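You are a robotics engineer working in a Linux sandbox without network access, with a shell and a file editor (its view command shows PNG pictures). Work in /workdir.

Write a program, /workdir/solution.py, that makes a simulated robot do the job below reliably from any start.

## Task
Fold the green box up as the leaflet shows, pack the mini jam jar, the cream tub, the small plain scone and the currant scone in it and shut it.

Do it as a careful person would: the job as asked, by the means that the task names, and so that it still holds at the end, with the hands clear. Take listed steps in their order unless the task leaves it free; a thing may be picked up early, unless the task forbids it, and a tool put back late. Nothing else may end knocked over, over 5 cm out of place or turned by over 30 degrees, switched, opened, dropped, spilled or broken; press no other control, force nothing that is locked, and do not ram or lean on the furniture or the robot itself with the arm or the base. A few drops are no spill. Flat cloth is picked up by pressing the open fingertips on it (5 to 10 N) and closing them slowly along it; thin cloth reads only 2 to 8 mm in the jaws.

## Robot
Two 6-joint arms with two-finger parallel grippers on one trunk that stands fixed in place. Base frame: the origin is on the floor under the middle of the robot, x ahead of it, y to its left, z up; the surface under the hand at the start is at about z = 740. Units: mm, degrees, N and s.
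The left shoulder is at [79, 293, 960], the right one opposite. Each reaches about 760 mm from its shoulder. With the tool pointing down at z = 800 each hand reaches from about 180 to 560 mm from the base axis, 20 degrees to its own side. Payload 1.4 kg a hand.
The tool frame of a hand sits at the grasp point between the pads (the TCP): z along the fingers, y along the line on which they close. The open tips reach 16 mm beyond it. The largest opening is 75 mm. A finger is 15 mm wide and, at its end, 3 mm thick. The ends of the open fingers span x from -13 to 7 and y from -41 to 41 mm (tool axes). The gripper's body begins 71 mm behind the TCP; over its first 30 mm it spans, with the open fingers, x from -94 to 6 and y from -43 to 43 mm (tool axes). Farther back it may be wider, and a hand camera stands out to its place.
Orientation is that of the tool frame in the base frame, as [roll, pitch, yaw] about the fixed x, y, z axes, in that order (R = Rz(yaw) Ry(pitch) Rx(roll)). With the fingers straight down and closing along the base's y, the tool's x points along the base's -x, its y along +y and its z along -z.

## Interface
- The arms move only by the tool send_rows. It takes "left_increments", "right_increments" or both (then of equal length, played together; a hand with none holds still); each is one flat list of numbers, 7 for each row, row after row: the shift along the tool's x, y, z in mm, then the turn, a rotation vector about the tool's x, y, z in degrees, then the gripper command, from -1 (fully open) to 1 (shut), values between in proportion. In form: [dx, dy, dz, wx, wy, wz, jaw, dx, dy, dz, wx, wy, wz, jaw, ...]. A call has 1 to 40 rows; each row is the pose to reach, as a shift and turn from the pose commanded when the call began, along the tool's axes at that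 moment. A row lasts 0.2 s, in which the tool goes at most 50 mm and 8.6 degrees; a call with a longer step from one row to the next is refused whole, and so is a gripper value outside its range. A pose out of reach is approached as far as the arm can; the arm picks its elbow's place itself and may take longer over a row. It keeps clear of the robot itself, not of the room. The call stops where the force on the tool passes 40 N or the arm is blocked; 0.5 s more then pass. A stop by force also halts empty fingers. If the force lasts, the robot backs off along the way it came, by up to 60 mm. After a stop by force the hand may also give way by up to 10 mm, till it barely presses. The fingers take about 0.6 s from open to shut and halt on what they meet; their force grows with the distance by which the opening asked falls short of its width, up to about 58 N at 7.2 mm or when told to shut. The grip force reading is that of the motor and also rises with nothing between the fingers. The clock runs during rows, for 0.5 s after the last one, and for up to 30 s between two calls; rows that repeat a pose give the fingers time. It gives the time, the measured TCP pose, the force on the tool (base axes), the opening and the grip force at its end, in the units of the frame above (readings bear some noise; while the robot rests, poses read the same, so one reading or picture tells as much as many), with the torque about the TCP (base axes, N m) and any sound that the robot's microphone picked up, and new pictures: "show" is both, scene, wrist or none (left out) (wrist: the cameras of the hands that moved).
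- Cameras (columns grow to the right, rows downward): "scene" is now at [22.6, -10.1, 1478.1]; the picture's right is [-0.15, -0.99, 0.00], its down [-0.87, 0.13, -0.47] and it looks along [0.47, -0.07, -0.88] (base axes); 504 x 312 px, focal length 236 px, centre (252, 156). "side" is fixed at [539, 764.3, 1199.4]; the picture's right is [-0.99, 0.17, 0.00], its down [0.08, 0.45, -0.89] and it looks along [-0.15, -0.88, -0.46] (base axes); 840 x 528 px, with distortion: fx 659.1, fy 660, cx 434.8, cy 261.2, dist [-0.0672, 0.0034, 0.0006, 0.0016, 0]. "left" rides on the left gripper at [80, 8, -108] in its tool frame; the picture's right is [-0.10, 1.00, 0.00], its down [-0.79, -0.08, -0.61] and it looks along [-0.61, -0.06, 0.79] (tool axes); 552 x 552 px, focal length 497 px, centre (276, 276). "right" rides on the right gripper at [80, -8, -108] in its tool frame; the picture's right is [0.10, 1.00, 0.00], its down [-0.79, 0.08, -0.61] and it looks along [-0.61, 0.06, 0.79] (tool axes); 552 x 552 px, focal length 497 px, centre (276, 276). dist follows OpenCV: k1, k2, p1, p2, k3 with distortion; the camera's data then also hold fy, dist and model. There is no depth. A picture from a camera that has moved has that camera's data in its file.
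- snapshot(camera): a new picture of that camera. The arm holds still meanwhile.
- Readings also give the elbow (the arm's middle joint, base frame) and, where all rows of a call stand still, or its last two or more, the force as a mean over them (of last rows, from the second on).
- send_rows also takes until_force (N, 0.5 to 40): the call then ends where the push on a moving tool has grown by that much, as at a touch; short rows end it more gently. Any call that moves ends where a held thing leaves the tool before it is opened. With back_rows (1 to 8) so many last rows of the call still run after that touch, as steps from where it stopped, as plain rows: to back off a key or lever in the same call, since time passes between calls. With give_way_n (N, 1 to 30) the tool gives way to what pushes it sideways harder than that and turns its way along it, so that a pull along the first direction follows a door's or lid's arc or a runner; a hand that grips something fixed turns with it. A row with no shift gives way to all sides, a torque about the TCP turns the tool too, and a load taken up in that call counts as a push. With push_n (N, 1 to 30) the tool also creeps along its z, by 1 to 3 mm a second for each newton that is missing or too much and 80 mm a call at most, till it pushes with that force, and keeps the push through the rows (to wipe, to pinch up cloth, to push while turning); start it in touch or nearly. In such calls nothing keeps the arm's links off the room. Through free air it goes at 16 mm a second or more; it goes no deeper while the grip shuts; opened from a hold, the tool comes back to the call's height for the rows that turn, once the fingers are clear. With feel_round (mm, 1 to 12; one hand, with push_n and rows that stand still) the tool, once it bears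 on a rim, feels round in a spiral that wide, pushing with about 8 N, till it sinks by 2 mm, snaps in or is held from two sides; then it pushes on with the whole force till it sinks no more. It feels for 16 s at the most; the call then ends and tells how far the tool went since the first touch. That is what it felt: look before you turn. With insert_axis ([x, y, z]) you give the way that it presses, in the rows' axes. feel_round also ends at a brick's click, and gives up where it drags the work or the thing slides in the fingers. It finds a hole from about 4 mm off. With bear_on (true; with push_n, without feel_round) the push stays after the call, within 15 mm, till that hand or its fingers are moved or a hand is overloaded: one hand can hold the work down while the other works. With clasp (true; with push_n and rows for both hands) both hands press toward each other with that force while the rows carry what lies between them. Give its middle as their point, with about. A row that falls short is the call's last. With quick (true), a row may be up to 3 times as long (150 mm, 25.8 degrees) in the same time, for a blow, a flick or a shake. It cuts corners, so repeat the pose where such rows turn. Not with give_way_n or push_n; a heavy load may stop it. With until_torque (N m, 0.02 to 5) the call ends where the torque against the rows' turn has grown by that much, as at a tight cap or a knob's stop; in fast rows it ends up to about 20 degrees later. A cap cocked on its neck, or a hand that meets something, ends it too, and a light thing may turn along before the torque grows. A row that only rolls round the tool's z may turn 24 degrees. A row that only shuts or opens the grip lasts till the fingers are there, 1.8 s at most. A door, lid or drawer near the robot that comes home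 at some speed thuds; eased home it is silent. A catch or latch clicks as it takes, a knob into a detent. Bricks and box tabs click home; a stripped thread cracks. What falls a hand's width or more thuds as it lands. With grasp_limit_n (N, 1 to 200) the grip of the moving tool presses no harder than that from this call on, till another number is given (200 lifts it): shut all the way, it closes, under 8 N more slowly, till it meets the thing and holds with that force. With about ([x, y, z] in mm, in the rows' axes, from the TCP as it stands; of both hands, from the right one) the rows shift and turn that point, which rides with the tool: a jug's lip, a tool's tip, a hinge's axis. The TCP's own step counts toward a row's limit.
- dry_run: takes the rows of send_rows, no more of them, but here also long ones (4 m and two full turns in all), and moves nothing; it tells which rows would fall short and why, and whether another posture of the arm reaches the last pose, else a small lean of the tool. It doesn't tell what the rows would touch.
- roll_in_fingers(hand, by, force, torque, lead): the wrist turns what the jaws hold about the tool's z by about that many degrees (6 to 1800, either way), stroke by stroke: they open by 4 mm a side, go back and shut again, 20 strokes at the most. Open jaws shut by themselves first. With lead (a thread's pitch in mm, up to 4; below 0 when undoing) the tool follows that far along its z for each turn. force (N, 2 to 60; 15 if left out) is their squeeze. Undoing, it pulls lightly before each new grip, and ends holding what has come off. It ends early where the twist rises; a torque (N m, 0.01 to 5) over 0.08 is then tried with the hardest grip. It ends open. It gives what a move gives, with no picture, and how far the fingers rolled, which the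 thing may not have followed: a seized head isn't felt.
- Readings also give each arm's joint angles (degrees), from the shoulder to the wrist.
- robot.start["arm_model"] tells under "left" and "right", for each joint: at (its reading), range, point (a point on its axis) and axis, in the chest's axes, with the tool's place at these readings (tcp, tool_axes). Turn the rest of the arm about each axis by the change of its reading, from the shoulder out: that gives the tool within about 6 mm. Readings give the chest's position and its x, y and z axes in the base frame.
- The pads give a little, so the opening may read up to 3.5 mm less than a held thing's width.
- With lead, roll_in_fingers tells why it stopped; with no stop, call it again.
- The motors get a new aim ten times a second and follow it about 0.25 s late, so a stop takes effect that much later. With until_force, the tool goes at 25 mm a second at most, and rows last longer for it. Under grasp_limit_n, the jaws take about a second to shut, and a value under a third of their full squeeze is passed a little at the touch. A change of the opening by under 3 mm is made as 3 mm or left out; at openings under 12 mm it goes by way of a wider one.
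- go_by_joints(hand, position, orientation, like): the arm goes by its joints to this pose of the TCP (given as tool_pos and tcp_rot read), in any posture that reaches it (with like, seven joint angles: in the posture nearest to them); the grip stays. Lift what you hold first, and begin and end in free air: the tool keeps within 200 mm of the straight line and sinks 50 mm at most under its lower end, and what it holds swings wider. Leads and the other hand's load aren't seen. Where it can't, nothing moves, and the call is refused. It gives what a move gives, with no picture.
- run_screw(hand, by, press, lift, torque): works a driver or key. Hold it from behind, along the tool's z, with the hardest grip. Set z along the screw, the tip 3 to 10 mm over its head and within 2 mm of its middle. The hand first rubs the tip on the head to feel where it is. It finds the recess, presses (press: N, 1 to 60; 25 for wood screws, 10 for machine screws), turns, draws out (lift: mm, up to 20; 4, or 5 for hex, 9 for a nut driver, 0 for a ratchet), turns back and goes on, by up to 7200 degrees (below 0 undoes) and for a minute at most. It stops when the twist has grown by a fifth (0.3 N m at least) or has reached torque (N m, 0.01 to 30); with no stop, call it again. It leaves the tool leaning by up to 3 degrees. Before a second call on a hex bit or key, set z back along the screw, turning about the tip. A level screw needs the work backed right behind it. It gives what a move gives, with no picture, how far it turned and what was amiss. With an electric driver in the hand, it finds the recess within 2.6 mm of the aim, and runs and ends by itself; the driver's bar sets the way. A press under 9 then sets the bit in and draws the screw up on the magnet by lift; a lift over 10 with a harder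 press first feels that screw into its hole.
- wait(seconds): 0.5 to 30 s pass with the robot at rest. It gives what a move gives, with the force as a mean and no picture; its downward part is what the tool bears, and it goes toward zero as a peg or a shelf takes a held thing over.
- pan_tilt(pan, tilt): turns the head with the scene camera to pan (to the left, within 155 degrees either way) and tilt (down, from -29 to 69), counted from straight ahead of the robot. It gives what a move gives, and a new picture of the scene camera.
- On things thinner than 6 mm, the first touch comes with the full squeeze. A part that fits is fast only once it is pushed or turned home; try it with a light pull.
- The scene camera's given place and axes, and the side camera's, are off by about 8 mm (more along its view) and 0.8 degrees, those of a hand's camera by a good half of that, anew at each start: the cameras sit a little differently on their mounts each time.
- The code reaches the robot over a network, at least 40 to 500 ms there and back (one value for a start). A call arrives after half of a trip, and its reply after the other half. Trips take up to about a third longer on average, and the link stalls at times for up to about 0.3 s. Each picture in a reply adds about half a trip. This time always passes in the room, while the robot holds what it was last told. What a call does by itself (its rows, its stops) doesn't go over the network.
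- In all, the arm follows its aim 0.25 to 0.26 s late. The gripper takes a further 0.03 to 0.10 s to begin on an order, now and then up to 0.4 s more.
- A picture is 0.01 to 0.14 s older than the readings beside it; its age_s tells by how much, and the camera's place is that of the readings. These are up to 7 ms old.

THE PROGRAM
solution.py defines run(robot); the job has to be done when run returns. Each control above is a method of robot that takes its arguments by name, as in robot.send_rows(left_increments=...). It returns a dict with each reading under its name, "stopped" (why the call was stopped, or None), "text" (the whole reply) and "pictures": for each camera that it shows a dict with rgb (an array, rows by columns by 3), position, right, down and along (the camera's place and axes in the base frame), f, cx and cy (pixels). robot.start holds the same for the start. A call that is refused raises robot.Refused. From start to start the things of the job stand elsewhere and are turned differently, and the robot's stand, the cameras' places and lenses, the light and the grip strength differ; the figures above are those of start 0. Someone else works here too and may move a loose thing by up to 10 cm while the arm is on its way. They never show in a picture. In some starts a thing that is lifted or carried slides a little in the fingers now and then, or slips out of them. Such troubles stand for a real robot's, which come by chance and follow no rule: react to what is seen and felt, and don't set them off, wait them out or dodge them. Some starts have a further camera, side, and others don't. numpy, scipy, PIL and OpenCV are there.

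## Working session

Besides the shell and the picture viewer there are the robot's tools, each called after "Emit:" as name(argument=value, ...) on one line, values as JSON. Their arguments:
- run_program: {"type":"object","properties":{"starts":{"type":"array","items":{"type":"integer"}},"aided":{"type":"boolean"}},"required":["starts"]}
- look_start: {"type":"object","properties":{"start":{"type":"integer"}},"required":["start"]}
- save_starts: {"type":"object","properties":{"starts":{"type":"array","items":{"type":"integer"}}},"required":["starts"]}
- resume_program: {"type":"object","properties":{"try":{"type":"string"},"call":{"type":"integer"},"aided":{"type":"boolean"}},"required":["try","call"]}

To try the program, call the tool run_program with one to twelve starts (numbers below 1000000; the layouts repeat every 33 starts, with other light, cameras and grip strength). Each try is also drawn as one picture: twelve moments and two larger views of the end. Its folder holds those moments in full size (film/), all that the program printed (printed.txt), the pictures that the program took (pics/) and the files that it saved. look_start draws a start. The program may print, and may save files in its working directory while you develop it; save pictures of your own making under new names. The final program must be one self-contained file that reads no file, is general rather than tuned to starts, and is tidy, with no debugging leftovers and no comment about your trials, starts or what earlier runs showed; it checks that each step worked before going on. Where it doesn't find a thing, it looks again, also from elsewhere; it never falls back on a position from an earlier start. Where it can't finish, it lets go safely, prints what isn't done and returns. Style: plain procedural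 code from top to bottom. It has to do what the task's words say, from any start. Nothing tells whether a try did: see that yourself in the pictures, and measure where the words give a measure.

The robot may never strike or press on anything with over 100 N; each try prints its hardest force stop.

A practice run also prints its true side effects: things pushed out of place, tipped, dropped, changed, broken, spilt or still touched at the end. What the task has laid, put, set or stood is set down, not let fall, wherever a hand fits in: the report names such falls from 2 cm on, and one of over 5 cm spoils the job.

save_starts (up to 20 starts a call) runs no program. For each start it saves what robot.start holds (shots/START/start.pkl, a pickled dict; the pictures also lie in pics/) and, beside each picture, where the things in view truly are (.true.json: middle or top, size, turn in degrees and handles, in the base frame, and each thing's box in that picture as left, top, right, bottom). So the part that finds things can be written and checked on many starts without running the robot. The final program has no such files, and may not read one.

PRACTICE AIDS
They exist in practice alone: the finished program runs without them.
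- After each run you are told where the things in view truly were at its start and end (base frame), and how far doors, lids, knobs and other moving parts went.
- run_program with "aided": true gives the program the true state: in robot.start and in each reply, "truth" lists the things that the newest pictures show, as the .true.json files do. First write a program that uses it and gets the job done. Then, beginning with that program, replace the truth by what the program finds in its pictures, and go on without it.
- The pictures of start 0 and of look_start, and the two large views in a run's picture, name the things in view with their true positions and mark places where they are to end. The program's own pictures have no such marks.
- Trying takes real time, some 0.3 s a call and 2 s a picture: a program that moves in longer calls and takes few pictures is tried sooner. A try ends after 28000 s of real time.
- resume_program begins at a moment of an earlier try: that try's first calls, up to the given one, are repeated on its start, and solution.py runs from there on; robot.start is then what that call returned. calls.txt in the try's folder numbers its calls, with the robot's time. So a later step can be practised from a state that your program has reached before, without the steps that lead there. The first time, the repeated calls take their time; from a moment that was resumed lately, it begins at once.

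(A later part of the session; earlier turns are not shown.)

```bash
cd /workdir; cat src/g_fold.py
```

```text
# ---------------------------------------------------------------- poses and looks for the folding

def folded(angles):
    """The estimate with some creases set otherwise."""
    x = S.x.copy()
    x[[CREASE[name] for name in angles]] = list(angles.values())
    return x


def on_panel(angles, name, point, off=0):
    """Where a point of the flat blank lies, so far off its panel's middle plane, and the panel's axes."""
    rotations, shifts = panel_frames(folded(angles))
    k = NAMES.index(name)
    return rotations[k] @ (*point, off) + shifts[k], rotations[k]


def touch(angles, name, point, off, yaw, lean, force=0, gap=0, finger=0):
    """A fingertip at a point of a panel, pushing it the way it folds."""
    place, axes = on_panel(angles, name, point, off)
    return pose(*place, yaw + S.x[BOX][2], turned(lean, S.x[BOX][2]), gap, finger, axes[:, 2] * force)


def astride(angles, name, point, heading, flip, gap=0):
    """The jaws on either face of a panel, the hand lying in its plane toward a heading."""
    place, axes = on_panel(angles, name, point)
    along, across = -np.array([cos(heading), sin(heading), 0]), flip * np.array([-sin(heading), cos(heading), 0])
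    return pose_of(place, axes @ np.c_[across, np.cross(along, across), along], gap)


def box_shift(x, y, z):
    return np.r_[turned((x, y), S.x[BOX][2]), z]


def agreement(shots, x):
    """About how many more square mm of green than of other colours the box would cover in pictures."""
    rotations, shifts = panel_frames(x)
    total = 0
    for shot in shots:
        mask = np.zeros(shot.green.shape, np.uint8)
        for k, name in enumerate(NAMES):
            corners = np.array(PANELS[name][3]) @ rotations[k][:, :2].T + shifts[k]
            cv2.fillPoly(mask, [np.int32(np.clip(project(shot, corners) - 0.5, -4000, 4000) * 8)], 1, shift=3)
        covered = (mask > shot.hidden)
        scale = np.linalg.norm(shot.eye - (*x[BOX][:2], 0)) / shot.f
        total += (2 * np.count_nonzero(shot.green[covered] > 0.13) - covered.sum()) * scale ** 2
    return total


def scan(shots, index, values, cost):
    """The one value for some entries of the estimate that fits the pictures best. Leaving the present
    value has a cost for each unit."""
    x, scores = S.x.copy(), []
    for value in values:
        x[index] = value
        scores.append(agreement(shots, x) - min(cost * abs(value - S.x[index[0]]), 1200))
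    return values[np.argmax(scores)]


def align(shots, scans, reach):
    """Bring the estimate near enough to the pictures for the fit by edges. Each scan names creases and
    the range that they may be in; reach is how far the box may have slid."""
    expected = S.x.copy()
    for share in (1, 0.5, 0.25):
        for *names, low, high in scans:
            index = [CREASE[name] for name in names]
            S.x[index] = expected[index]
            S.x[index] = scan(shots, index, np.arange(low, high + 1, 3), 80)
            expect(index, None, 3, afresh=True)
        for k, span in zip(range(BOX.start, BOX.stop), (reach, reach, reach / 3)):
            S.x[k] = scan(shots, [k], S.x[k] + np.linspace(-span, span, 11) * share, 0)
    log("aligned", S.x[BOX] - expected[BOX], [(s[0], round(expected[CREASE[s[0]]]), round(crease(s[0]))) for s in scans])  #DEV
    expect(BOX, None, [4, 4, 1.2])


def study(shots, scans=()):
    """Correct the estimate by pictures, searching wider if the box is not where it was left."""
    before = S.x.copy(), S.cov.copy()
    for reach in (15, 60, 120):
        S.x, S.cov = before[0].copy(), before[1].copy()
        align(shots, scans, reach)
        fitted = False
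        for shot in shots:
            aim_camera(shot)
            fitted = bool(fit_box(shot, 0.55)) or fitted
        if fitted:
            compare()  #DEV
            return
    raise Failed("the box is not to be made out")


def glance(*scans):
    study([take("scene")], scans)


def standby_pose(hand):
    """Beside the box, with a view of its walls or, once it is packed, of its lid."""
    s = SIDE[hand]
    if len(S.packed) == len(THINGS):
        return on_box(pose(s * 225, -25, 190, s * 80, (s * 42, -6), 75))
    return on_box(pose(s * 205, -35, 150, s * 75, (s * 6, 0), 75))


def stand_by(hand):
    if np.linalg.norm((here(hand) - standby_pose(hand))[:7]) > 25:
        travel(hand, standby_pose(hand), 150)
    if S.arm[hand].unsure:
        jump(hand, standby_pose(hand))


def inspect(hand, *scans):
    """Look at the box with the head and, from beside it, with a hand."""
    stand_by(hand)
    shots = [take("scene")]
    keep_truth()  #DEV
    shots.append(take(hand))
    keep_truth(True)  #DEV
    study(shots, scans)


def let_go(hand, gap, shift=(0, 0, 70)):
    """Ease off, open the jaws, and leave by a shift in the box frame."""
    p = changed(here(hand), gap=gap)
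    move(hand, changed(here(hand)), p, p, p, changed(p, box_shift(*shift)), step=20)


def grips_card(hand):
    return 0.9 < S.reply[hand + "_finger_gap"] < 8


# ---------------------------------------------------------------- front and back wall

def press_floor(meanwhile=()):
    """Hold the floor down with the left hand. The right one may move while the floor sinks."""
    p = on_box(pose(-20, 18, 3, 0, (-17, 10), 70))
    if np.linalg.norm(tip("left") - p[:3]) > 14:
        travel("left", changed(p, z=10 + 44 * sin(crease("floor"))), 120)
        move_both({"left": [p], "right": meanwhile} if meanwhile else {"left": [p]}, step=5)
        move("left", changed(p, push=-22 * Z), step=8)
        state("left", "floor")  #DEV
    expect_crease("floor", 0, 0)


def draw_up_ear(hand, tilt):
    """Nothing gets under the flat blank, so an ear is drawn up by the friction at its edge."""
    s, name = SIDE[hand], hand + " back ear"

    def at_edge(angle, inward=0, up=0):
        p = touch({name: angle}, name, (s * 157.4, 89), -0.5, 0, (s * (tilt - 0.6 * angle), -pitch))
        return changed(p, 0.08 * pitch * Z, push=on_panel({name: angle}, name, (0, 0))[1] @ (-s * inward, 0, up))

    for pitch in range(0, 25, 4):
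        if reaches(hand, at_edge(35), margin=8):
            break
    log("pitch", pitch)  #DEV
    travel(hand, changed(at_edge(0), box_shift(s * 6, 0, 12)), 100)
    move(hand, changed(at_edge(0), box_shift(s * 4, 0, 0), push=-4 * Z), at_edge(0, 6.5, -6), step=5)
    state(hand, "edge")  #DEV
    move(hand, *[at_edge(a, 6.5, min(a / 18, 0.8)) for a in range(0, 43, 7)], step=10, spin=5)
    peek("lifted", hand)  #DEV
    move(hand, *[changed(here(hand), box_shift(s * x, 0, z)) for x, z in ((0, 0), (15, 20), (40, 30))], step=15)
    expect_crease(name, 10, 7)


def fold_back_ear(hand):
    """Get under a back ear and press it flat, so that it stays upright."""
    s, name = SIDE[hand], hand + " back ear"

    def at(angle, force=0):
        out, off, tilt = (np.interp(angle, (0, 50, 120), v) for v in ((47, 42, 42), (-8, -3, -3), (50, 40, 18)))
        p = touch({name: angle}, name, (s * (EAR_X + out), 100), off, s * angle / 8.5, (s * tilt, -10), force)
        return changed(p, z=max(p[2], 3), push=p[8:11])

    travel(hand, changed(at(0), box_shift(s * 30, 0, 30)), 110)
    move(hand, changed(at(0), box_shift(s * 25, 0, 5)), changed(at(0), box_shift(s * 15, 0, 0)), at(0), step=14)
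    move(hand, *[at(a, a / 70) for a in range(15, 170, 15)], at(172, 3), at(172, 3), step=14)
    peek("flat", hand)  #DEV
    move(hand, at(150, 1), at(120), at(90), changed(at(85), box_shift(s * 10, 0, 60)), step=20)
    expect_crease(name, 90, 3)
    expect(CREASE["back"], None, 0.2 * crease("back"))
    inspect(hand, (name, -12, 110))
    return crease(name) > 60


def ear_grip(hand, angle, lean, gap=0, force=0):
    """The jaws on the upright back ear, with the back wall at an angle."""
    y, z = turned((40, 33), angle) + (WALL_Y, CARD / 2)
    return on_box(pose(SIDE[hand] * EAR_X, y, z, 0, (0, lean), gap, push=-force * Z))


def longest_stroke(hand):
    """By how much a hand can turn the back wall in one grip: from its reach to its camera's lowest."""
    leans = [lean for lean in range(-30, 3) if reaches(hand, ear_grip(hand, crease("back"), lean), margin=10)]
    return max(leans, default=-30) + 57


def swing_back_wall(hand, end):
    """Take the back wall by its ear and turn it up. Returns the hand's pose for each angle."""
    start, lean = crease("back"), min(longest_stroke(hand) - 57, max(end - crease("back") - 51, -12))

    def at(angle, gap=0, force=0):
        return ear_grip(hand, angle, lean - (angle - start), gap, force)

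    for _ in range(3):
        travel(hand, changed(ear_grip(hand, start, lean - 12, 36), box_shift(0, -15, 70)), 150)
        move(hand, at(start, 36), step=20)
        set_jaws(hand, 0)
        state(hand, "ear")  #DEV
        if grips_card(hand):
            move(hand, *[at(a, 0, 4.5) for a in np.linspace(start, end, 5)[1:]], step=10, spin=5)
            peek("swung", "scene")  #DEV
            return at
        let_go(hand, 36, (0, -15, 70))
        inspect(hand)
    raise Failed("the back wall's ear could not be gripped")


def bend_back_wall(hand, end):
    """Bend the back wall so that it keeps a part of the angle."""
    end = min(end, crease("back") + longest_stroke(hand))
    at, stays = swing_back_wall(hand, end), 0.6 * (end - 14)
    move(hand, at(stays + 8, 0, 2), step=10, spin=5)
    let_go(hand, 36, (0, -20, 70))
    expect_crease("back", stays - 2, 3)


def start_back_wall():
    """Fold an ear and bend the back wall by it. The blank then rocks back and lifts its front."""
    press_floor()
    inspect("right")
    for tilt in (14, 12, 16, 13, 15, 11, 17, 14):
        press_floor()
        draw_up_ear("right", tilt)
        inspect("right")
        if crease("right back ear") > 7 and fold_back_ear("right"):
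            break
    else:
        raise Failed("no ear of the flat box could be lifted")
    save("ear")  #DEV
    let_go("left", 70)
    stand_by("left")
    for end in (51, 56, 60):
        bend_back_wall("right", end)
        expect_crease("floor", crease("back"), 3)
        inspect("right", ("back", "floor", 0, 40))
        if crease("floor") > 12:
            return
    raise Failed("the back wall does not stay bent")


def rock_back():
    """Tip the blank back on its lid, which lifts its front off the table."""
    p = on_box(pose(40, 150, 5, 0, (15, -25)))
    travel("right", changed(p, z=60), 130)
    move("right", p, changed(p, z=60), step=12)
    expect_crease("floor", crease("back"), 3)
    inspect("right", ("floor", 0, 30))


def fold_front_wall():
    """Get a finger under the front wall and press it over so far that it stays upright."""
    def at(angle, force=0):
        gap, x, y = (np.interp(angle, (25, 90, 150), v) for v in ((72, 42, 32), (24, 26, 26), (-33, -30, -29)))
        return touch({"floor": 0, "front": angle}, "front", (38, -WALL_Y - 47), -2, 88, (x, y), force, gap, -1)

    for _ in range(4):
        start = max(crease("front") - 8, 25)
        if start > 25:
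            press_floor()
        elif crease("floor") < 12:
            rock_back()
        travel("right", changed(at(start), box_shift(0, -30, 45)), 130)
        move("right", at(start), step=14)
        if start == 25:
            press_floor([at(31, 1.4)])
        expect_crease("front", start + 5, 6)
        glance()
        peek("pressed", "scene"); state("right")  #DEV
        force = sweep("right", at, start + 8, 165, 1.9)
        peek("over", "scene")  #DEV
        farthest = tip("right")
        move("right", *[at(a, force * (a - 90) / 80) for a in (150, 130, 110, 90)], at(75),
             changed(at(75), box_shift(0, -25, 45)), step=20)
        let_go("left", 70, (0, 0, 120))
        stand_by("left")
        expect_crease("front", 86, 3)
        expect_crease("floor", crease("back"), 3)
        for hand in HANDS:
            expect_crease(hand + " front ear", -36, 6)
        inspect("right", ("floor", 0, 30), ("front", 0, 100), ("left front ear", "right front ear", -45, 6))
        _, y, z = to_box(farthest)
        stays = min(0.6 * (np.degrees(np.arctan2(z - CARD, -WALL_Y - y)) - 13), crease("front"))
        log("stays", stays)  #DEV
        if stays > 77:
            return
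        expect_crease("front", stays, 4)
    raise Failed("the front wall does not stay up")


def front_grip(hand, angles, gap=0, force=0):
    s = SIDE[hand]
    return changed(astride(angles, "front", (s * 58, -100), s * 18 - 90, s, gap), push=-force * Z)


def hold_front(hand, site):
    """Take the box by its front wall and hold it down at the site."""
    for _ in range(3):
        p = front_grip(hand, {}, 40)
        p[3:6] = front_grip(hand, {"front": min(crease("front"), 100 - crease("floor"))})[3:6]
        travel(hand, changed(p, -60 * tool_pose(p)[1][:, 2]), 160)
        move(hand, p, step=20)
        set_jaws(hand, 0)
        state(hand, "front")  #DEV
        if grips_card(hand):
            upright = {"floor": 0, "front": 88}
            lifted = changed(front_grip(hand, upright), 6 * Z)
            expect(BOX, site)
            move(hand, lifted, changed(front_grip(hand, upright), 6 * Z), front_grip(hand, upright),
                 front_grip(hand, upright, 0, 7), step=10)
            expect_crease("floor", 0, 0.5)
            expect_crease("front", 88, 1.5)
            inspect(OTHER[hand])
            return
        let_go(hand, 40)
        inspect(hand, ("floor", 0, 30), ("front", 50, 100))
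    raise Failed("the front wall could not be gripped")


# ---------------------------------------------------------------- ears and side walls

def fold_front_ear(hand):
    s, name = SIDE[hand], hand + " front ear"

    def at(angle, force=0):
        return touch({name: angle}, name, (s * (EAR_X + 42), -103), -5, s * (angle / 4.9 - 20), (s * 12, -8), force)

    for _ in range(3):
        start = min(crease(name), 60)
        travel(hand, at(start - 25), 120)
        move(hand, *[at(a, np.clip((a - start) / 70, 0, 2.5)) for a in np.arange(start - 20, 170, 15)],
             at(172, 2.5), at(172, 2.5), step=14)
        peek("flat", hand)  #DEV
        move(hand, at(150, 1), at(120), at(90), changed(at(85), z=110), step=20)
        expect_crease(name, 94, 3)
        inspect(hand, (name, -42, 110))
        if crease(name) > 70:
            return
    raise Failed(f"the {name} does not stay in")


def flap_pose(hand, outer, curl, roll, gap=0, force=0, out=36, y=-5, pitch=32, off=None):
    """One fingertip on the back of a side's inner wall. The side is up by outer and bent over by curl."""
    s, top = SIDE[hand], min(max(curl / 2, curl - 13), 90)
    off = -4 - 26 * np.tan(np.radians(max(0, 100 - roll - outer - curl))) if off is None else off
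    place, axes = on_panel({hand + " outer": outer, hand + " top": top, hand + " inner": curl - top, "floor": 0},
                           hand + " inner", (s * (INNER_X + out), y), off)
    gap = np.clip((105 - s * to_box(place)[0]) / cos(roll), 0, 70) if gap is None else gap
    tool = turn(Z * S.x[BOX][2]) @ turn(Y * s * roll) @ turn(X * pitch) @ FINGERS_DOWN
    return pose_of(place, tool, gap, -s, axes[:, 2] * force)


def raise_side(hand):
    """Bend a side up so that it stays off the table. The other hand lifts the box to let a finger under."""
    s, holder = SIDE[hand], OTHER[hand]

    def at(outer, curl=0, force=0, off=None):
        return flap_pose(hand, outer, curl, 50, 0, force, 42, 0, 28, off)

    for _ in range(3):
        low, under = changed(here(holder)), changed(at(0, off=0), 6.5 * Z)
        move(holder, low, changed(low, 45 * Z), step=15)
        travel(hand, changed(under, box_shift(s * 36, 0, 5)), 115)
        move(hand, under, step=14)
        move(holder, low, changed(low, push=-12 * Z), step=12)
        move(hand, *[at(a, a / 4, a / 75) for a in (25, 37, 50, 62, 75, 88)], step=15)
        peek("up", "scene")  #DEV
        move(hand, at(65, 10, 0.3), at(38), changed(at(33), box_shift(s * 25, 0, 0)),
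             changed(at(33), box_shift(s * 25, 0, 90)), step=20)
        expect_crease(hand + " outer", 40, 3)
        inspect(hand, (hand + " outer", 0, 60))
        if crease(hand + " outer") > 25:
            return
    raise Failed(f"the {hand} side does not stay up")


def roll_side(hand):
    """Stand a side up and roll its inner wall over the ears, till the open jaws are astride both."""
    start = flap_pose(hand, crease(hand + " outer") - 6, 0, 50, 45)
    travel(hand, changed(start, box_shift(SIDE[hand] * 25, 0, 0)), 150)
    move(hand, flap_pose(hand, crease(hand + " outer") - 2, 0, 50, 45), step=20)
    for stage in ((65, 4, 50, 45, 0.6), (90, 25, 48, 52, 2), (90, 60, 42, 52, 3), (90, 90, 30, None, 3.5),
                  (90, 105, 24, None, 4), (90, 125, 17, None, 4), (90, 150, 6, None, 3)):
        move(hand, flap_pose(hand, *stage), step=12, spin=4)
        peek(stage[:2], "scene+" + hand)  #DEV


def seat_pose(hand, z, gap, force=0, inward=0):
    """The jaws astride a side wall, with the palm over its top."""
    return on_box(pose_of((SIDE[hand] * (99.5 - inward), 10, z), turn(X * 41) @ FINGERS_DOWN, gap, 0, -force * Z, 82))


def seat_side(hand):
    """Pinch the inner wall home and press on the top till its tabs click into the floor."""
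    move(hand, seat_pose(hand, 32, 38, inward=14), seat_pose(hand, 17, 36, inward=12), step=12)
    for _ in range(3):
        move(hand, *[seat_pose(hand, 17, 0)] * 6, grasp_limit_n=200)
        move(hand, *[seat_pose(hand, 17, 0)] * 2, grasp_limit_n=6)
        state(hand, "pinched")  #DEV
        heard = ""
        for force in (12, 17, 21, 24):
            move(hand, seat_pose(hand, 14, 0, force), step=8)
            state(hand, force)  #DEV
            heard += S.reply.get("heard") or ""
            if "click" in heard:
                break
        move(hand, seat_pose(hand, 14, 0, 8), step=10, grasp_limit_n=200)
        peek("seated", "scene+" + hand)  #DEV
        if "click" in heard:
            for part, angle in (("outer", 90), ("top", 90), ("inner", 90), ("front ear", 90), ("back ear", 90)):
                expect_crease(f"{hand} {part}", angle, 1)
            return
        move(hand, seat_pose(hand, 20, 0), *[seat_pose(hand, 20, 22, inward=5)] * 3, step=10)
    raise Failed(f"the {hand} side wall does not lock")


def fold_box():
    start_back_wall()
    save("back")  #DEV
    fold_front_wall()
    save("front")  #DEV
    site = np.array([S.x[BOX][0], 388, 0])
    fold_left(site)
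    save("left")  #DEV
    fold_right(site)
    save("right")  #DEV
    lock_sides()


def fold_left(site):
    hold_front("right", site)
    fold_front_ear("left")
    if not any(fold_back_ear("left") for _ in range(3)):
        raise Failed("the left back ear does not stay in")
    raise_side("left")
    for _ in range(4):
        bend_back_wall("left", 96)
        inspect("left", ("back", 10, 70))
        if crease("back") > max(33, 87 - longest_stroke("right")):
            break
    let_go("right", 40, (20, 0, 90))
    inspect("right", ("floor", 0, 45))


def fold_right(site):
    stand_by("right")
    hold_front("left", site)
    fold_front_ear("right")
    raise_side("right")


def lock_sides():
    at = swing_back_wall("right", 89)
    move("right", at(89, 0, 15), step=10)
    expect_crease("back", 87, 2)
    let_go("left", 40, (-20, 0, 90))
    inspect("left")
    save("up")  #DEV
    roll_side("left")
    seat_side("left")
    let_go("right", 36, (0, -10, 70))
    inspect("right")
    save("one")  #DEV
    roll_side("right")
    seat_side("right")
    for hand in HANDS:
        move(hand, seat_pose(hand, 18, 0))
        let_go(hand, 30, (0, -20, 100))
        stand_by(hand)
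    inspect("right")
```

```bash
cd /workdir; cat src/f_carry.py
```

```text
# ---------------------------------------------------------------- going about and looking

HEAD_TILT = 58


def eased(hand, p):
    """The pose, leant toward the hand's shoulder as far as its reach asks."""
    way = S.arm[hand].links[0][:2] - p[:2]
    for extra in range(0, 60, 5):
        leant = p.copy()
        leant[4:6] += extra * way / np.linalg.norm(way)
        if reaches(hand, leant, margin=6):
            return leant
    return p


def route(hand, p, height):
    """Poses that lead up to a height, across, and down to a pose."""
    start, end = (changed(q, z=max(q[2], height)) for q in (here(hand), p))
    count = int(np.linalg.norm(end[:3] - start[:3]) / 80) + 2
    return [eased(hand, q) for q in np.linspace(start, end, count)] + [p]


def travel(hand, p, height=175):
    """Go to a pose by way of a height, and once more, higher up, if something is in the way."""
    for extra in (0, 60):
        went = move(hand, *route(hand, p, height + extra), step=40, spin=7, again=False)
        if went or np.linalg.norm(tip(hand) - p[:3]) < 20:
            return
    raise Failed(f"the {hand} hand's way is barred")


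def rest_pose(hand):
    return pose(SIDE[hand] * 415, 280, 280, 0, (0, -30), 75)


def rest(*hands):
    """Take hands out of the head camera's view of the table."""
    hands = [hand for hand in hands or HANDS if np.linalg.norm((here(hand) - rest_pose(hand))[:3]) > 30]
    if hands:
        move_both({hand: route(hand, rest_pose(hand), 175) for hand in hands}, step=40, spin=7, again=False)
    for hand in hands:
        if S.arm[hand].unsure:
            travel(hand, rest_pose(hand))
            jump(hand, rest_pose(hand))


def viewpoint(hand, target, height, yaw, lean=(0, 0), sight=(-78, 0, 124)):
    """A pose, with the fingertips at a height, from which a hand's camera sees a point."""
    way, best = S.arm[hand].links[0][:2] - target[:2], None
    for extra in range(0, 55, 5):
        p = pose(*target, yaw, lean + extra * way / np.linalg.norm(way), 75)
        axes = tool_pose(p)[1]
        ray = axes @ sight
        eye = target + ray * (height - target[2] + (axes @ (78, 0, -124))[2]) / ray[2]
        p[:3] = eye + axes @ (-78, 0, 124)
        joints, margin = joints_for(hand, p)
        if ray[2] < -30 and margin > 7:
            best = p
            if joints[2] > 50:
                break
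    return best


def look(*cameras):
    """Correct the estimate by new pictures. Returns the last one that fitted, if any."""
    fitted = None
    for camera in cameras:
        shot = take(camera)
        if camera != "scene" and not S.arm[camera].mounted and fit_fingertips(shot):
            shot = take(camera)
        fitted = shot if fit_box(shot) else fitted
    compare()  #DEV
    return fitted


def look_from(hand, point, height, yaw, lean=(0, 0), over=130):
    """Look at a point of the box with a hand's camera. The yaw is for the right hand."""
    s = SIDE[hand]
    p = viewpoint(hand, on_box(pose(*point))[:3], height, s * yaw, np.multiply(lean, (s, 1)))
    if p is None:
        return None
    travel(hand, p, max(over, height))
    return look(hand)


def locate_blank():
    """Find the flat blank with the head camera."""
    rest()
    for _ in range(3):
        shot = take("scene")
        score, box = find_blank(shot)
        if score > 0.5:
            expect(BOX, box, [8, 8, 2], afresh=True)
            fit_box(shot)
            S.x[BOX.stop - 1] = wrap(S.x[BOX][2])
            compare()  #DEV
            return shot
    raise Failed("the flat box is not to be seen")


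def calibrate():
    """Learn the arms' errors from pictures of the flat blank in several postures."""
    views = ((0, 20, 150, 0, (0, 0)), (60, -25, 110, 70, (0, 0)), (110, 15, 100, 0, (20, -10)),
             (0, -35, 90, 100, (0, -15)), (80, 105, 100, -30, (10, -25)))
    for hand, s in SIDE.items():
        for _ in range(3):
            locate_blank()
            seen = [look_from(hand, (*turned((s * x, y), -S.x[BOX][2]) + (0, 45), 0), height, yaw, lean)
                    for x, y, height, yaw, lean in views]
            if sum(shot is not None for shot in seen) > 1:
                break
        else:
            raise Failed(f"the {hand} hand's camera does not find the box")


# ---------------------------------------------------------------- picking and placing

TIPS_UP = 12


def spot_all(shot, names):
    """Note where the named things stand. Returns the names of those that did not show."""
    missing = []
    for kind in KINDS:
        wanted = [name for name in names if THINGS[name] == kind]
        known = [S.things[name] for name in S.things if THINGS[name] == kind and name not in wanted]
        found = spot_things(shot, kind, TABLE, len(wanted) + len(known), 0.35) if wanted else []
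        found = [p for p in found if all(np.linalg.norm(p - q) > 35 for q in known)][:len(wanted)]
        if len(found) == 2 and wanted[0] in S.things:
            found.sort(key=lambda p: np.linalg.norm(p - S.things[wanted[0]]))
        S.things.update(zip(wanted, found))
        missing += wanted[len(found):]
    log("spotted", {n: S.things[n].round() for n in names if n not in missing}, missing)  #DEV
    return missing


def find_things(names):
    """Find things with the head camera, turning it to either side if need be."""
    rest()
    missing = spot_all(take("scene"), names)
    for pan in (25, -25, 0) if missing else ():
        shot = take("scene", call("pan_tilt", pan=pan, tilt=HEAD_TILT)["pictures"]["scene"])
        missing = spot_all(shot, missing)
    if missing:
        raise Failed(f"the {missing[0]} is not to be seen")


def spot_closely(hand, name, span, least):
    """Where a thing stands by a hand's camera, within a span of where it is thought to be."""
    steps = np.arange(-span - 75, span + 75, 1.5)
    places = S.things[name] + np.stack(np.meshgrid(steps, steps), -1)
    found = spot_things(take(hand), THINGS[name], places, 2, least)
    others = [S.things[other] for other in S.things if other != name]
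    found = [p for p in found if abs(p - S.things[name]).max() < span
             and all(np.linalg.norm(p - q) > 25 for q in others)]
    log("close", name, [p - S.things[name] for p in found], found)  #DEV
    return found[0] if found else None


def grasp_pose(place, yaw, lean, gap=75, z=TIPS_UP):
    """Jaws round an upright thing, the hand leaning toward its camera, which stays off the table."""
    ahead = turned((0, np.interp(lean, (0, 21, 47, 51), (-4.6, 0, 5.8, 1))), yaw)
    return pose(*place + ahead, z + 2.2 * max(lean - 47, 0), yaw, turned((0, -lean), yaw), gap)


def crowding(hand, p, name):
    """By how many mm a hand in a pose comes too near to anything but the named thing."""
    joints, margin = joints_for(hand, p)
    if margin < 5 or not reaches(hand, changed(p, (0, 0, 50))):
        return np.inf
    spheres = body_spheres(hand, joints, p[6])
    centres, radii = spheres[:-7, :3], spheres[:-7, 3]
    if platform_room(spheres) < 12 or (spheres[:, 0] + spheres[:, 3]).max() > S.table_end - 15:
        return np.inf
    gaps = [np.hypot(room(S.air_room, centres), np.maximum(centres[:, 2] - 145, 0)) - 12]
    gaps += [np.hypot(np.maximum(np.linalg.norm(centres[:, :2] - place, axis=1) - 26, 0),
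                      np.maximum(centres[:, 2] - 42, 0)) - 6
             for other, place in S.things.items() if other != name]
    if crease("back") > 45:
        local = np.c_[turned(spheres[:, :2] - S.x[BOX][:2], -S.x[BOX][2]), spheres[:, 2]]
        for middle, half in (((0, 0, 0), (110, 65, 70)), ((0, 65, 0), (150, 8, 250))):
            gaps.append(np.linalg.norm(np.maximum(abs(local - middle) - half, 0), axis=1) - 8)
    return sum(max((spheres[:len(gap), 3] - gap).max(), 0) for gap in gaps)


def best_grasp(name, place, hands, leans):
    """Cost, hand, yaw and lean of the best way to hold a thing at a place."""
    options = []
    for hand in hands:
        out = place - S.arm[hand].links[0][:2]
        heading = np.degrees(np.arctan2(-out[0], out[1]))
        options += [(crowding(hand, grasp_pose(place, heading + twist, lean), name) + abs(twist) / 20
                     + abs(lean - 22) / 15 + 4 * max(lean - 47, 0) + np.linalg.norm(out) / 200, hand, heading + twist, lean)
                    for twist in (0, 20, -20, 45, -45, 70, -70, 90, -90) for lean in leans]
    return min(options)


def holds(hand):
    return 22 < S.reply[hand + "_finger_gap"] < 66


def set_jaws(hand, gap, **options):
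    move(hand, *[changed(here(hand), gap=gap)] * 6, **options)


def pick(name, hands, leans):
    """Take a thing up, looking for it anew if it has gone. Returns the hand and its lean."""
    for attempt in range(6):
        if attempt:
            find_things([name])
        cost, hand, yaw, lean = best_grasp(name, S.things[name], hands, leans)
        log("grasp", name, round(cost, 1), hand, round(yaw), lean)  #DEV
        if np.isinf(cost):
            return None
        rest(OTHER[hand])
        view = viewpoint(hand, np.r_[S.things[name], 30], 150, yaw, sight=(-45, 0, 124))
        travel(hand, grasp_pose(S.things[name], yaw, lean, z=62) if view is None else view)
        place = spot_closely(hand, name, 60, 0.3)
        if place is None:
            continue
        S.things[name], p = place, grasp_pose(place, yaw, lean)
        if np.isinf(crowding(hand, p, name)):
            continue
        travel(hand, changed(p, z=58), 100)
        if spot_closely(hand, name, 14, 0.2) is None:
            continue
        move(hand, p, step=12)
        if tip(hand)[2] < p[2] + 8:
            set_jaws(hand, 0, grasp_limit_n=KINDS[THINGS[name]][3])
            state(hand, "closed " + name)  #DEV
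            move(hand, changed(p, z=58, gap=0), step=12)
            if holds(hand):
                S.held = hand, name, p
                return hand, lean
        set_jaws(hand, 75, grasp_limit_n=200)
    raise Failed(f"the {name} could not be picked up")


def bring(hand, *poses, step=22):
    """Take the held thing through poses. Returns whether it is still in the jaws."""
    if holds(hand):
        move(hand, *[changed(p, gap=0) for p in poses], step=step, spin=5)
    return holds(hand)


def carry(hand, name, p):
    """Carry the held thing to above a pose, no higher than need be."""
    for height in (66, 100, 160):
        poses = route(hand, changed(p, z=height), height)
        if all(crowding(hand, changed(q, gap=50), name) < 8 for q in poses[1:-2]):
            break
    return bring(hand, *poses)


def set_down(hand, name, *poses):
    """Lower the held thing through poses and open the jaws. Returns whether it came along."""
    bring(hand, *poses[:-1], changed(poses[-1], 12 * Z), step=12)
    arrived = bring(hand, changed(poses[-1], -Z), step=4)
    state(hand, "put " + name)  #DEV
    set_jaws(hand, 2 * KINDS[THINGS[name]][0] + 10, grasp_limit_n=200)
    S.held = None
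    move(hand, eased(hand, changed(here(hand), z=max(here(hand)[2], 60))), step=20)
    return arrived


# ---------------------------------------------------------------- making room

OUTLINE = EDGE_POINT[EDGE_CUT][::3, :2]
# Where leaning grippers come low while they fold: half width, and from and to in y.
WORK_ZONES = ((395, -100, 110), (330, -175, 215), (200, -260, 500))


def blank_crowding(box, margin=18):
    """How badly the flat blank fits at a place."""
    points = turned(OUTLINE, box[2]) + box[:2]
    return (np.sum(np.maximum(margin - room(S.air_room, points), 0) ** 2)
            + np.sum(np.maximum(PLATFORM_Y + 10 - points[:, 1], 0) ** 2))


def choose_site():
    """Where the blank has room, and so have the hands that lean out to either side of it."""
    def cost(site):
        hands = np.array([(-315, 20), (315, 20), (130, 130)]) + site[:2]
        return (blank_crowding(site) + 8 * np.sum(np.maximum((90, 90, 50) - room(S.air_room, hands), 0) ** 2)
                + 0.03 * site[0] ** 2 + 2 * (site[1] - 400) ** 2)

    return min((np.array([x, y, 0.0]) for x in range(-130, 101, 5) for y in (395, 400, 405)), key=cost)


def next_stage(box, site):
    """Where to drag the blank next on its way to the site."""
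    way = np.r_[site[:2] - box[:2], wrap(site[2] - box[2])]
    stages = np.ceil(max(np.linalg.norm(way[:2]) / 60, abs(way[2]) / 16))
    if stages <= 1:
        return box + way
    def cost(shift):
        return shift @ shift + sum(blank_crowding(box + (way / stages + shift) * share, 32)
                                   for share in (0.5, 1, (1, 1, 0.5)))

    return box + way / stages + min((np.array([x, y, 0]) for x in range(-48, 49, 12) for y in range(-48, 49, 12)), key=cost)


def in_the_way(site, margin):
    """The cells of the table's map that the blank crosses on its way or that the folding needs."""
    box, cells = S.x[BOX], on_blank(TABLE, S.x[BOX], margin + 30)
    for _ in range(14):
        box = next_stage(box, site)
        cells |= on_blank(TABLE, box, margin + 35)
    x, y = (TABLE - site[:2]).transpose(2, 0, 1)
    for half, near, far in WORK_ZONES:
        cells |= (abs(x) < half + margin) & (y > near - margin) & (y < far + margin)
    return cells


def parking_place(name, barred, hand, lean):
    """Cost and pose of the nearest free place to which a hand with this lean can bring a thing."""
    places = TABLE[::3, ::3].reshape(-1, 2)
    costs = np.linalg.norm(places - S.things[name], axis=1) / 20 + 1000 * barred[::3, ::3].ravel()
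    costs += 5 * np.maximum(50 - room(S.floor_room, places), 0) + np.maximum(100 - room(S.air_room, places), 0)
    span = np.linalg.norm(places - S.arm[hand].links[0][:2], axis=1)
    costs += np.maximum(span - 455 - 4.5 * lean, 0) + np.maximum(span - 540, 0) / 10 + np.maximum(340 - places[:, 1], 0)
    for other in S.things.keys() - {name}:
        costs += 3 * np.maximum(110 - np.linalg.norm(places - S.things[other], axis=1), 0)
    options = [(best_grasp(name, places[k], [hand], [lean]), k) for k in np.argsort(costs)[:40:8]]
    (cost, _, yaw, _), k = min(options, key=lambda option: option[0][0] + costs[option[1]])
    return cost + costs[k], places[k], grasp_pose(places[k], yaw, lean)


def park(name, barred):
    """Move a thing out of the barred cells of the table's map."""
    for _ in range(5):
        grasps = [best_grasp(name, S.things[name], [hand], [lean])
                  for hand in HANDS for lean in (5, 14, 22, 32, 42, 47, 51)]
        plans = [(cost + parking_place(name, barred, hand, lean)[0], hand, lean)
                 for cost, hand, _, lean in grasps if cost < min(grasps)[0] + 12]
        if not plans:
            raise Failed(f"the {name} is out of reach")
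        cost, hand, lean = min(plans)
        if pick(name, [hand], [lean]):
            _, place, p = parking_place(name, barred, hand, lean)
            log("park", name, place, round(cost), lean)  #DEV
            carry(hand, name, p)
            if set_down(hand, name, p):
                S.things[name] = place
                return
        find_things([name])
    raise Failed(f"the {name} could not be moved")


def clear_site(site):
    """Move the things that are in the way of the folding."""
    for _ in range(8):
        find_things(list(THINGS))
        needed = in_the_way(site, 0)
        names = [name for name in THINGS if room(1.0 * needed, S.things[name]) > 0.5]
        if not names:
            return
        name = min(names, key=lambda n: best_grasp(n, S.things[n], HANDS, (22, 42))[0])
        park(name, in_the_way(site, 18))
    raise Failed("there is no room to fold the box")


def stroke(hand, a, b):
    """Poses at either end of a pressing fingertip's way between two points, or None where it has no room."""
    s = SIDE[hand]
    for yaw, out, ahead in ((0, 25, 0), (0, 20, -25), (90, 0, -25), (90, 0, 15)):
        ends = [eased(hand, pose(*q, 3, s * yaw, (s * out, ahead))) for q in (a, b)]
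        if all(q[1] > S.table_front + 25 and crowding(hand, q, None) < 12
               and platform_room(hand_spheres(hand, changed(q, (0, -25, -35)))) > 10 for q in ends):
            return ends
    return None


def drag(goal):
    """Slide the blank with a pressing fingertip of each hand. It follows them only in part, and turns
    with them only if they are far apart."""
    box = S.x[BOX].copy()
    first, last = box - 0.2 * (goal - box), box + (goal - box) * (1.05, 1.05, 1.4)
    ways = [[turned(spot, q[2]) + q[:2] for q in (first, last)]
            for spot in ((-165, 0), (165, 0), (0, 195), (0, -65), (-60, 70), (60, 70))]
    pairs = [(left, right) for left in ways for right in ways if min(right[k][0] - left[k][0] for k in (0, 1)) > 60]
    for left, right in sorted(pairs, key=lambda pair: -np.linalg.norm(pair[0][0] - pair[1][0])):
        pair = {"left": stroke("left", *left), "right": stroke("right", *right)}
        if all(pair.values()) and all(hands_apart(a, b) > 15 for a, b in zip(*pair.values())):
            break
    else:
        raise Failed("the hands do not reach the flat box")
    log("pair", [q[0][:6].round() for q in pair.values()])  #DEV
    move_both({hand: route(hand, changed(a, z=12), 120) for hand, (a, b) in pair.items()}, step=35, spin=7)
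    move_both({hand: [a, changed(a, push=-7 * Z)] for hand, (a, b) in pair.items()}, step=8)
    pull = {hand: 3.5 * (b - a)[:3] / max(np.linalg.norm((b - a)[:3]), 10) - 7 * Z for hand, (a, b) in pair.items()}
    count = int(max(np.linalg.norm((b - a)[:3]) for a, b in pair.values()) / 9) + 2
    move_both({hand: [changed(q, push=pull[hand]) for q in np.linspace(a, b, count)] + [changed(b, push=-7 * Z)]
               for hand, (a, b) in pair.items()}, step=12)
    move_both({hand: [b, changed(b, z=40)] for hand, (a, b) in pair.items()}, step=15)
    log("dragged", box, "->", goal)  #DEV


def bring_blank(site):
    """Drag the blank to the site, with its lid away from the robot."""
    for attempt in range(22):
        locate_blank()
        slack = 1 + attempt // 8
        if np.linalg.norm(S.x[BOX][:2] - site[:2]) < 9 * slack and abs(S.x[BOX][2]) < 3 * slack:
            return
        clear_site(site)
        drag(next_stage(S.x[BOX], site))
    raise Failed("the flat box could not be slid into place")


def get_ready():
    """Look round, learn the arms' errors, and lay the blank out with room about it."""
    for hand in HANDS:
        jump(hand, rest_pose(hand))
    call("pan_tilt", pan=0, tilt=HEAD_TILT)
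    calibrate()
    shot = locate_blank()
    find_things(list(THINGS))
    map_room(shot)
    site = choose_site()
    log("site", site)  #DEV
    save("cal")  #DEV
    bring_blank(site)
    calibrate()
    bring_blank(site)
    clear_site(site)
```

```bash
cd /workdir; cat tools/f.sh tools/l.sh; for s in 334 348; do echo == $s; grep -n 'SAVED\|FAILED' runs/093_start$s/log.txt; done; grep -n 'SAVED\|FAILED' runs/093_start330/log.txt
```

```text
#!/bin/bash
/workdir/tools/l.sh "$@" | grep -v 'spotted\|close \|SAVED p\|TEXT\|aligned.*\[\]$' | sed 's/ [lr]\(Ou\|To\|In\|FrEa\|BaEa\)=\(8[5-9]\|9[0-9]\)?\?\( \|$\)/ /g' | cut -c1-250
#!/bin/bash
# l.sh dir [from] [n]
cut -c1-260 /workdir/runs/$1/log.txt | sed 's/  */ /g; s/\[ /[/g; s/ \]/]/g; s/\.0,/,/g; s/array//g; s/np.float64//g; s/\. / /g; s/\.\]/]/g' | awk -v a=${2:-0} -v b=${3:-9999} '{n=substr($1,2)+0; if(n>=a&&n<=b) print}' | awk '/TRUTH/{sub(/^#[0-9]+ /,""); sub(/TRUTH/,""); printf " |%s", $0; next}{printf "\n%s",$0}' | grep .
== 334
18:#37 SAVED cal
67:#129 SAVED laid_out
83:#163 SAVED ear
87:#174 SAVED back
151:#263 FAILED <run_path>.Failed: the front wall does not stay up ['run:2092', 'fold_box:1766', 'fold_front_wall:1634']
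152:#263 SAVED failed
== 348
18:#35 SAVED cal
56:#108 SAVED laid_out
66:#128 SAVED ear
70:#139 SAVED back
136:#222 FAILED <run_path>.Failed: the front wall does not stay up ['run:2092', 'fold_box:1766', 'fold_front_wall:1634']
137:#222 SAVED failed
18:#33 SAVED cal
70:#133 SAVED laid_out
88:#167 SAVED ear
92:#178 SAVED back
237:#295 FAILED <run_path>.Failed: the front wall does not stay up ['run:2092', 'fold_box:1766', 'fold_front_wall:1634']
238:#295 SAVED failed
```

```bash
cd /workdir; tools/f.sh 093_start334 129 205; echo; echo =====348; tools/f.sh 093_start348 108 175
```

```text
#129 SAVED laid_out
#132 floor l tip [-22.2 18.9 12.6] err [-2.2 0.8 9.6] F [-0.1 -0.7 28.8] gap 68.2 
#135 CMP [-43.8 404.2 0.1] d[2.2 13.2 0.1]
#135 pitch 8
#137 edge r tip [154.8 90 11.9] err [-2.6 1 10.2] F [9.2 -4.3 10] gap 0.0 
#142 CMP [-43.8 404.1 0] d[2.2 13.1 0] rBaEa=8?
#149 aligned [-14.2 1.5 -2] [('right back ear', 90, 3)]
#149 CMP [-43.8 404.1 0.1] d[2.2 13.1 0.1] rBaEa=3?
#149 pitch 8
#151 edge r tip [161.7 87.7 12.1] err [4.3 -1.3 10.5] F [9.7 -3.9 11.9] gap 0.0 
#156 CMP [-44.1 404.3 0.2] d[1.9 13.3 0.2] rBaEa=10?
#163 aligned [-12.8 0 -2] [('right back ear', 90, 90)]
#163 CMP [-44.1 404.4 0.2] d[1.9 13.4 0.2] rBaEa=90/93
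#163 SAVED ear
#168 ear r tip [97.6 103.5 38.1] err [-2 2 3.6] F [0.3 -0.4 1.7] gap 2.0 
#174 aligned [-19.5 -13.5 -5.8] [('back', 18, 21)]
#174 CMP [-53.3 400.6 -6.1] d[2.7 10 0.9] Fl=13 Ba=14? rBaEa=90/85
#174 SAVED back
#179 floor l tip [-22.4 17.9 12.9] err [-2.4 0.1 9.9] F [-0.4 -3.2 28.2] gap 70.4 
#180 CMP [-53.6 425.7 -3.5] d[2.4 11.7 0.5] Fr=9/0 Ba=13 rBaEa=90/85
#180 r tip [27.6 -122.4 28.9] err [-6.9 7.6 4.9] F [0.3 -1.5 -0.4] gap 68.6 
#181 sweep 46 lag -19.3 force 2.5 [28.4 -80.4 46.1]
#182 sweep 83 lag -10.4 force 1.5 [34.7 -60.1 53.7]
#183 sweep 108 lag -3.9 force 1.1 [37.5 -44 49.1]
#184 sweep 126 lag -2.2 force 1.1 [39.1 -33.2 40.3]
#185 sweep 142 lag -2.1 force 1.1 [39.5 -24.2 30.9]
#185 TIGHT right platform 147 arms 6 [-16.8 404.5 21.6 84.5 24.2 -30.5 32]
#186 sweep 157 lag -2.8 force 1.0 [41.5 -19.6 18.1]
#186 TIGHT right platform 147 arms 4 [-16.6 406.8 15.6 84.5 24.2 -30.5 32]
#187 sweep 165 lag -1.3 force 0.4 [38.6 -17.3 14]
#187 TIGHT right platform 147 arms 8 [-17 401.6 26.7 84.5 24.2 -30.5 32]
#193 aligned [-9 -1.5 -1] [('floor', 13, 3), ('front', 86, 9), ('left front ear', -36, -3)]
#193 CMP [-54 426 -3.5] d[2 12 0.5] Fr=4? Ba=13? lFrEa=-3/0 rFrEa=-3/0 rBaEa=90/85
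#193 stays 3.7364616502009715
#198 aligned [-10.5 -3 -1] [('floor', 13, 12)]
#198 CMP [-54.3 425.6 -3.7] d[2.7 11.4 0.3] Fl=10 Ba=13? lFrEa=-2/0 rFrEa=-2/0 rBaEa=90/85
#203 floor l tip [-22.2 22.3 12.1] err [-2 4.5 9.1] F [-0.9 -1.7 28.8] gap 70.4 
#204 CMP [-53.7 425.2 -3.6] d[3.3 11.2 0.4] Fr=9/0 Ba=12 lFrEa=-2/0 rFrEa=-2/0 rBaEa=90/85
#204 r tip [30.3 -93.9 30.8] err [-6.3 9 6.8] F [1.3 -0.4 -1.9] gap 69.1 
#205 sweep 46 lag -21.2 force 2.5 [27.3 -80 48.3]

=====348
#108 SAVED laid_out
#111 floor l tip [-20.7 19.1 7.2] err [-0.7 1.2 4.2] F [1.3 2.7 26.5] gap 70.3 
#114 CMP [-88.8 402 -1.3] d[2.2 -11 0.7]
#114 pitch 8
#116 edge r tip [153.7 87.5 1.3] err [-3.7 -1.4 -0.4] F [7.9 -2.6 6.5] gap 0.0 
#121 CMP [-89.3 402.1 -1.2] d[1.7 -10.9 0.8] rBaEa=13
#128 aligned [0 0.8 0] [('right back ear', 90, 90)]
#128 CMP [-89.5 402.3 -1.1] d[2.5 -10.7 0.9] 
#128 SAVED ear
#133 ear r tip [98.4 102 37.2] err [-1.2 0.5 2.7] F [2.7 -4.4 0.7] gap 2.1 
#139 aligned [0.8 -1.5 1] [('back', 16, 15)]
#139 CMP [-88.9 401.7 -0.3] d[2.1 -11.5 0.7] Fl=14 Ba=14? 
#139 SAVED back
#144 floor l tip [-21.5 21.7 7.1] err [-1.5 3.8 4.1] F [0.8 -0.6 26.6] gap 70.1 
#145 CMP [-88.6 419 2.5] d[1.4 -12 0.5] Fr=9/0 Ba=13 
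#145 r tip [30.1 -119.5 22.4] err [-1.8 2.3 -1.6] F [-1.1 -0.6 -2.9] gap 69.1 
#146 sweep 46 lag -22.2 force 2.5 [29.5 -79.2 49]
#147 sweep 86 lag -9.3 force 1.4 [36.1 -58 54.3]
#148 sweep 110 lag -4.8 force 1.1 [37.2 -41.1 48.8]
#149 sweep 129 lag -1.0 force 0.9 [38.8 -31.9 39.4]
#150 sweep 143 lag -0.3 force 1.2 [40.1 -25.3 30.3]
#151 sweep 157 lag -3.3 force 1.8 [42.5 -21.2 17.1]
#151 TIGHT right platform 149 arms 9 [-49.9 404.1 15.6 90.5 27.2 -27.9 32]
#152 sweep 165 lag -1.7 force 1.0 [40.2 -19.1 13.1]
#158 aligned [-1.5 1.5 0] [('floor', 13, 12), ('front', 86, 6), ('left front ear', -36, 0)]
#158 CMP [-88.4 420 2.6] d[1.6 -11.5 0.6] Fl=13 Ba=13? 
#158 stays -0.41392885975185845
#163 floor l tip [-21.5 20 7.1] err [-1.6 2 4.1] F [1.3 2 26.4] gap 70.3 
#164 CMP [-91.3 441.9 5] d[1.7 -12.1 0] Fr=9/2 Ba=13 
#164 r tip [30 -117.4 31.5] err [-5.2 8.7 7.5] F [-0.6 -0.2 -2] gap 69.1 
#165 sweep 46 lag -26.4 force 2.5 [27.5 -76.3 52]
#166 sweep 91 lag -8.4 force 1.2 [35 -54.4 55.3]
#167 sweep 114 lag -2.5 force 1.0 [37.2 -40.2 47.8]
#168 sweep 130 lag -0.7 force 1.2 [39.5 -31 39.6]
#169 sweep 144 lag -1.9 force 1.6 [41.1 -25 27.8]
#169 TIGHT right platform 171 arms 7 [-51.8 427.1 19.8 93 28.4 -26.6 32]
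#170 sweep 160 lag -4.0 force 1.6 [41.2 -20.3 14.6]
```

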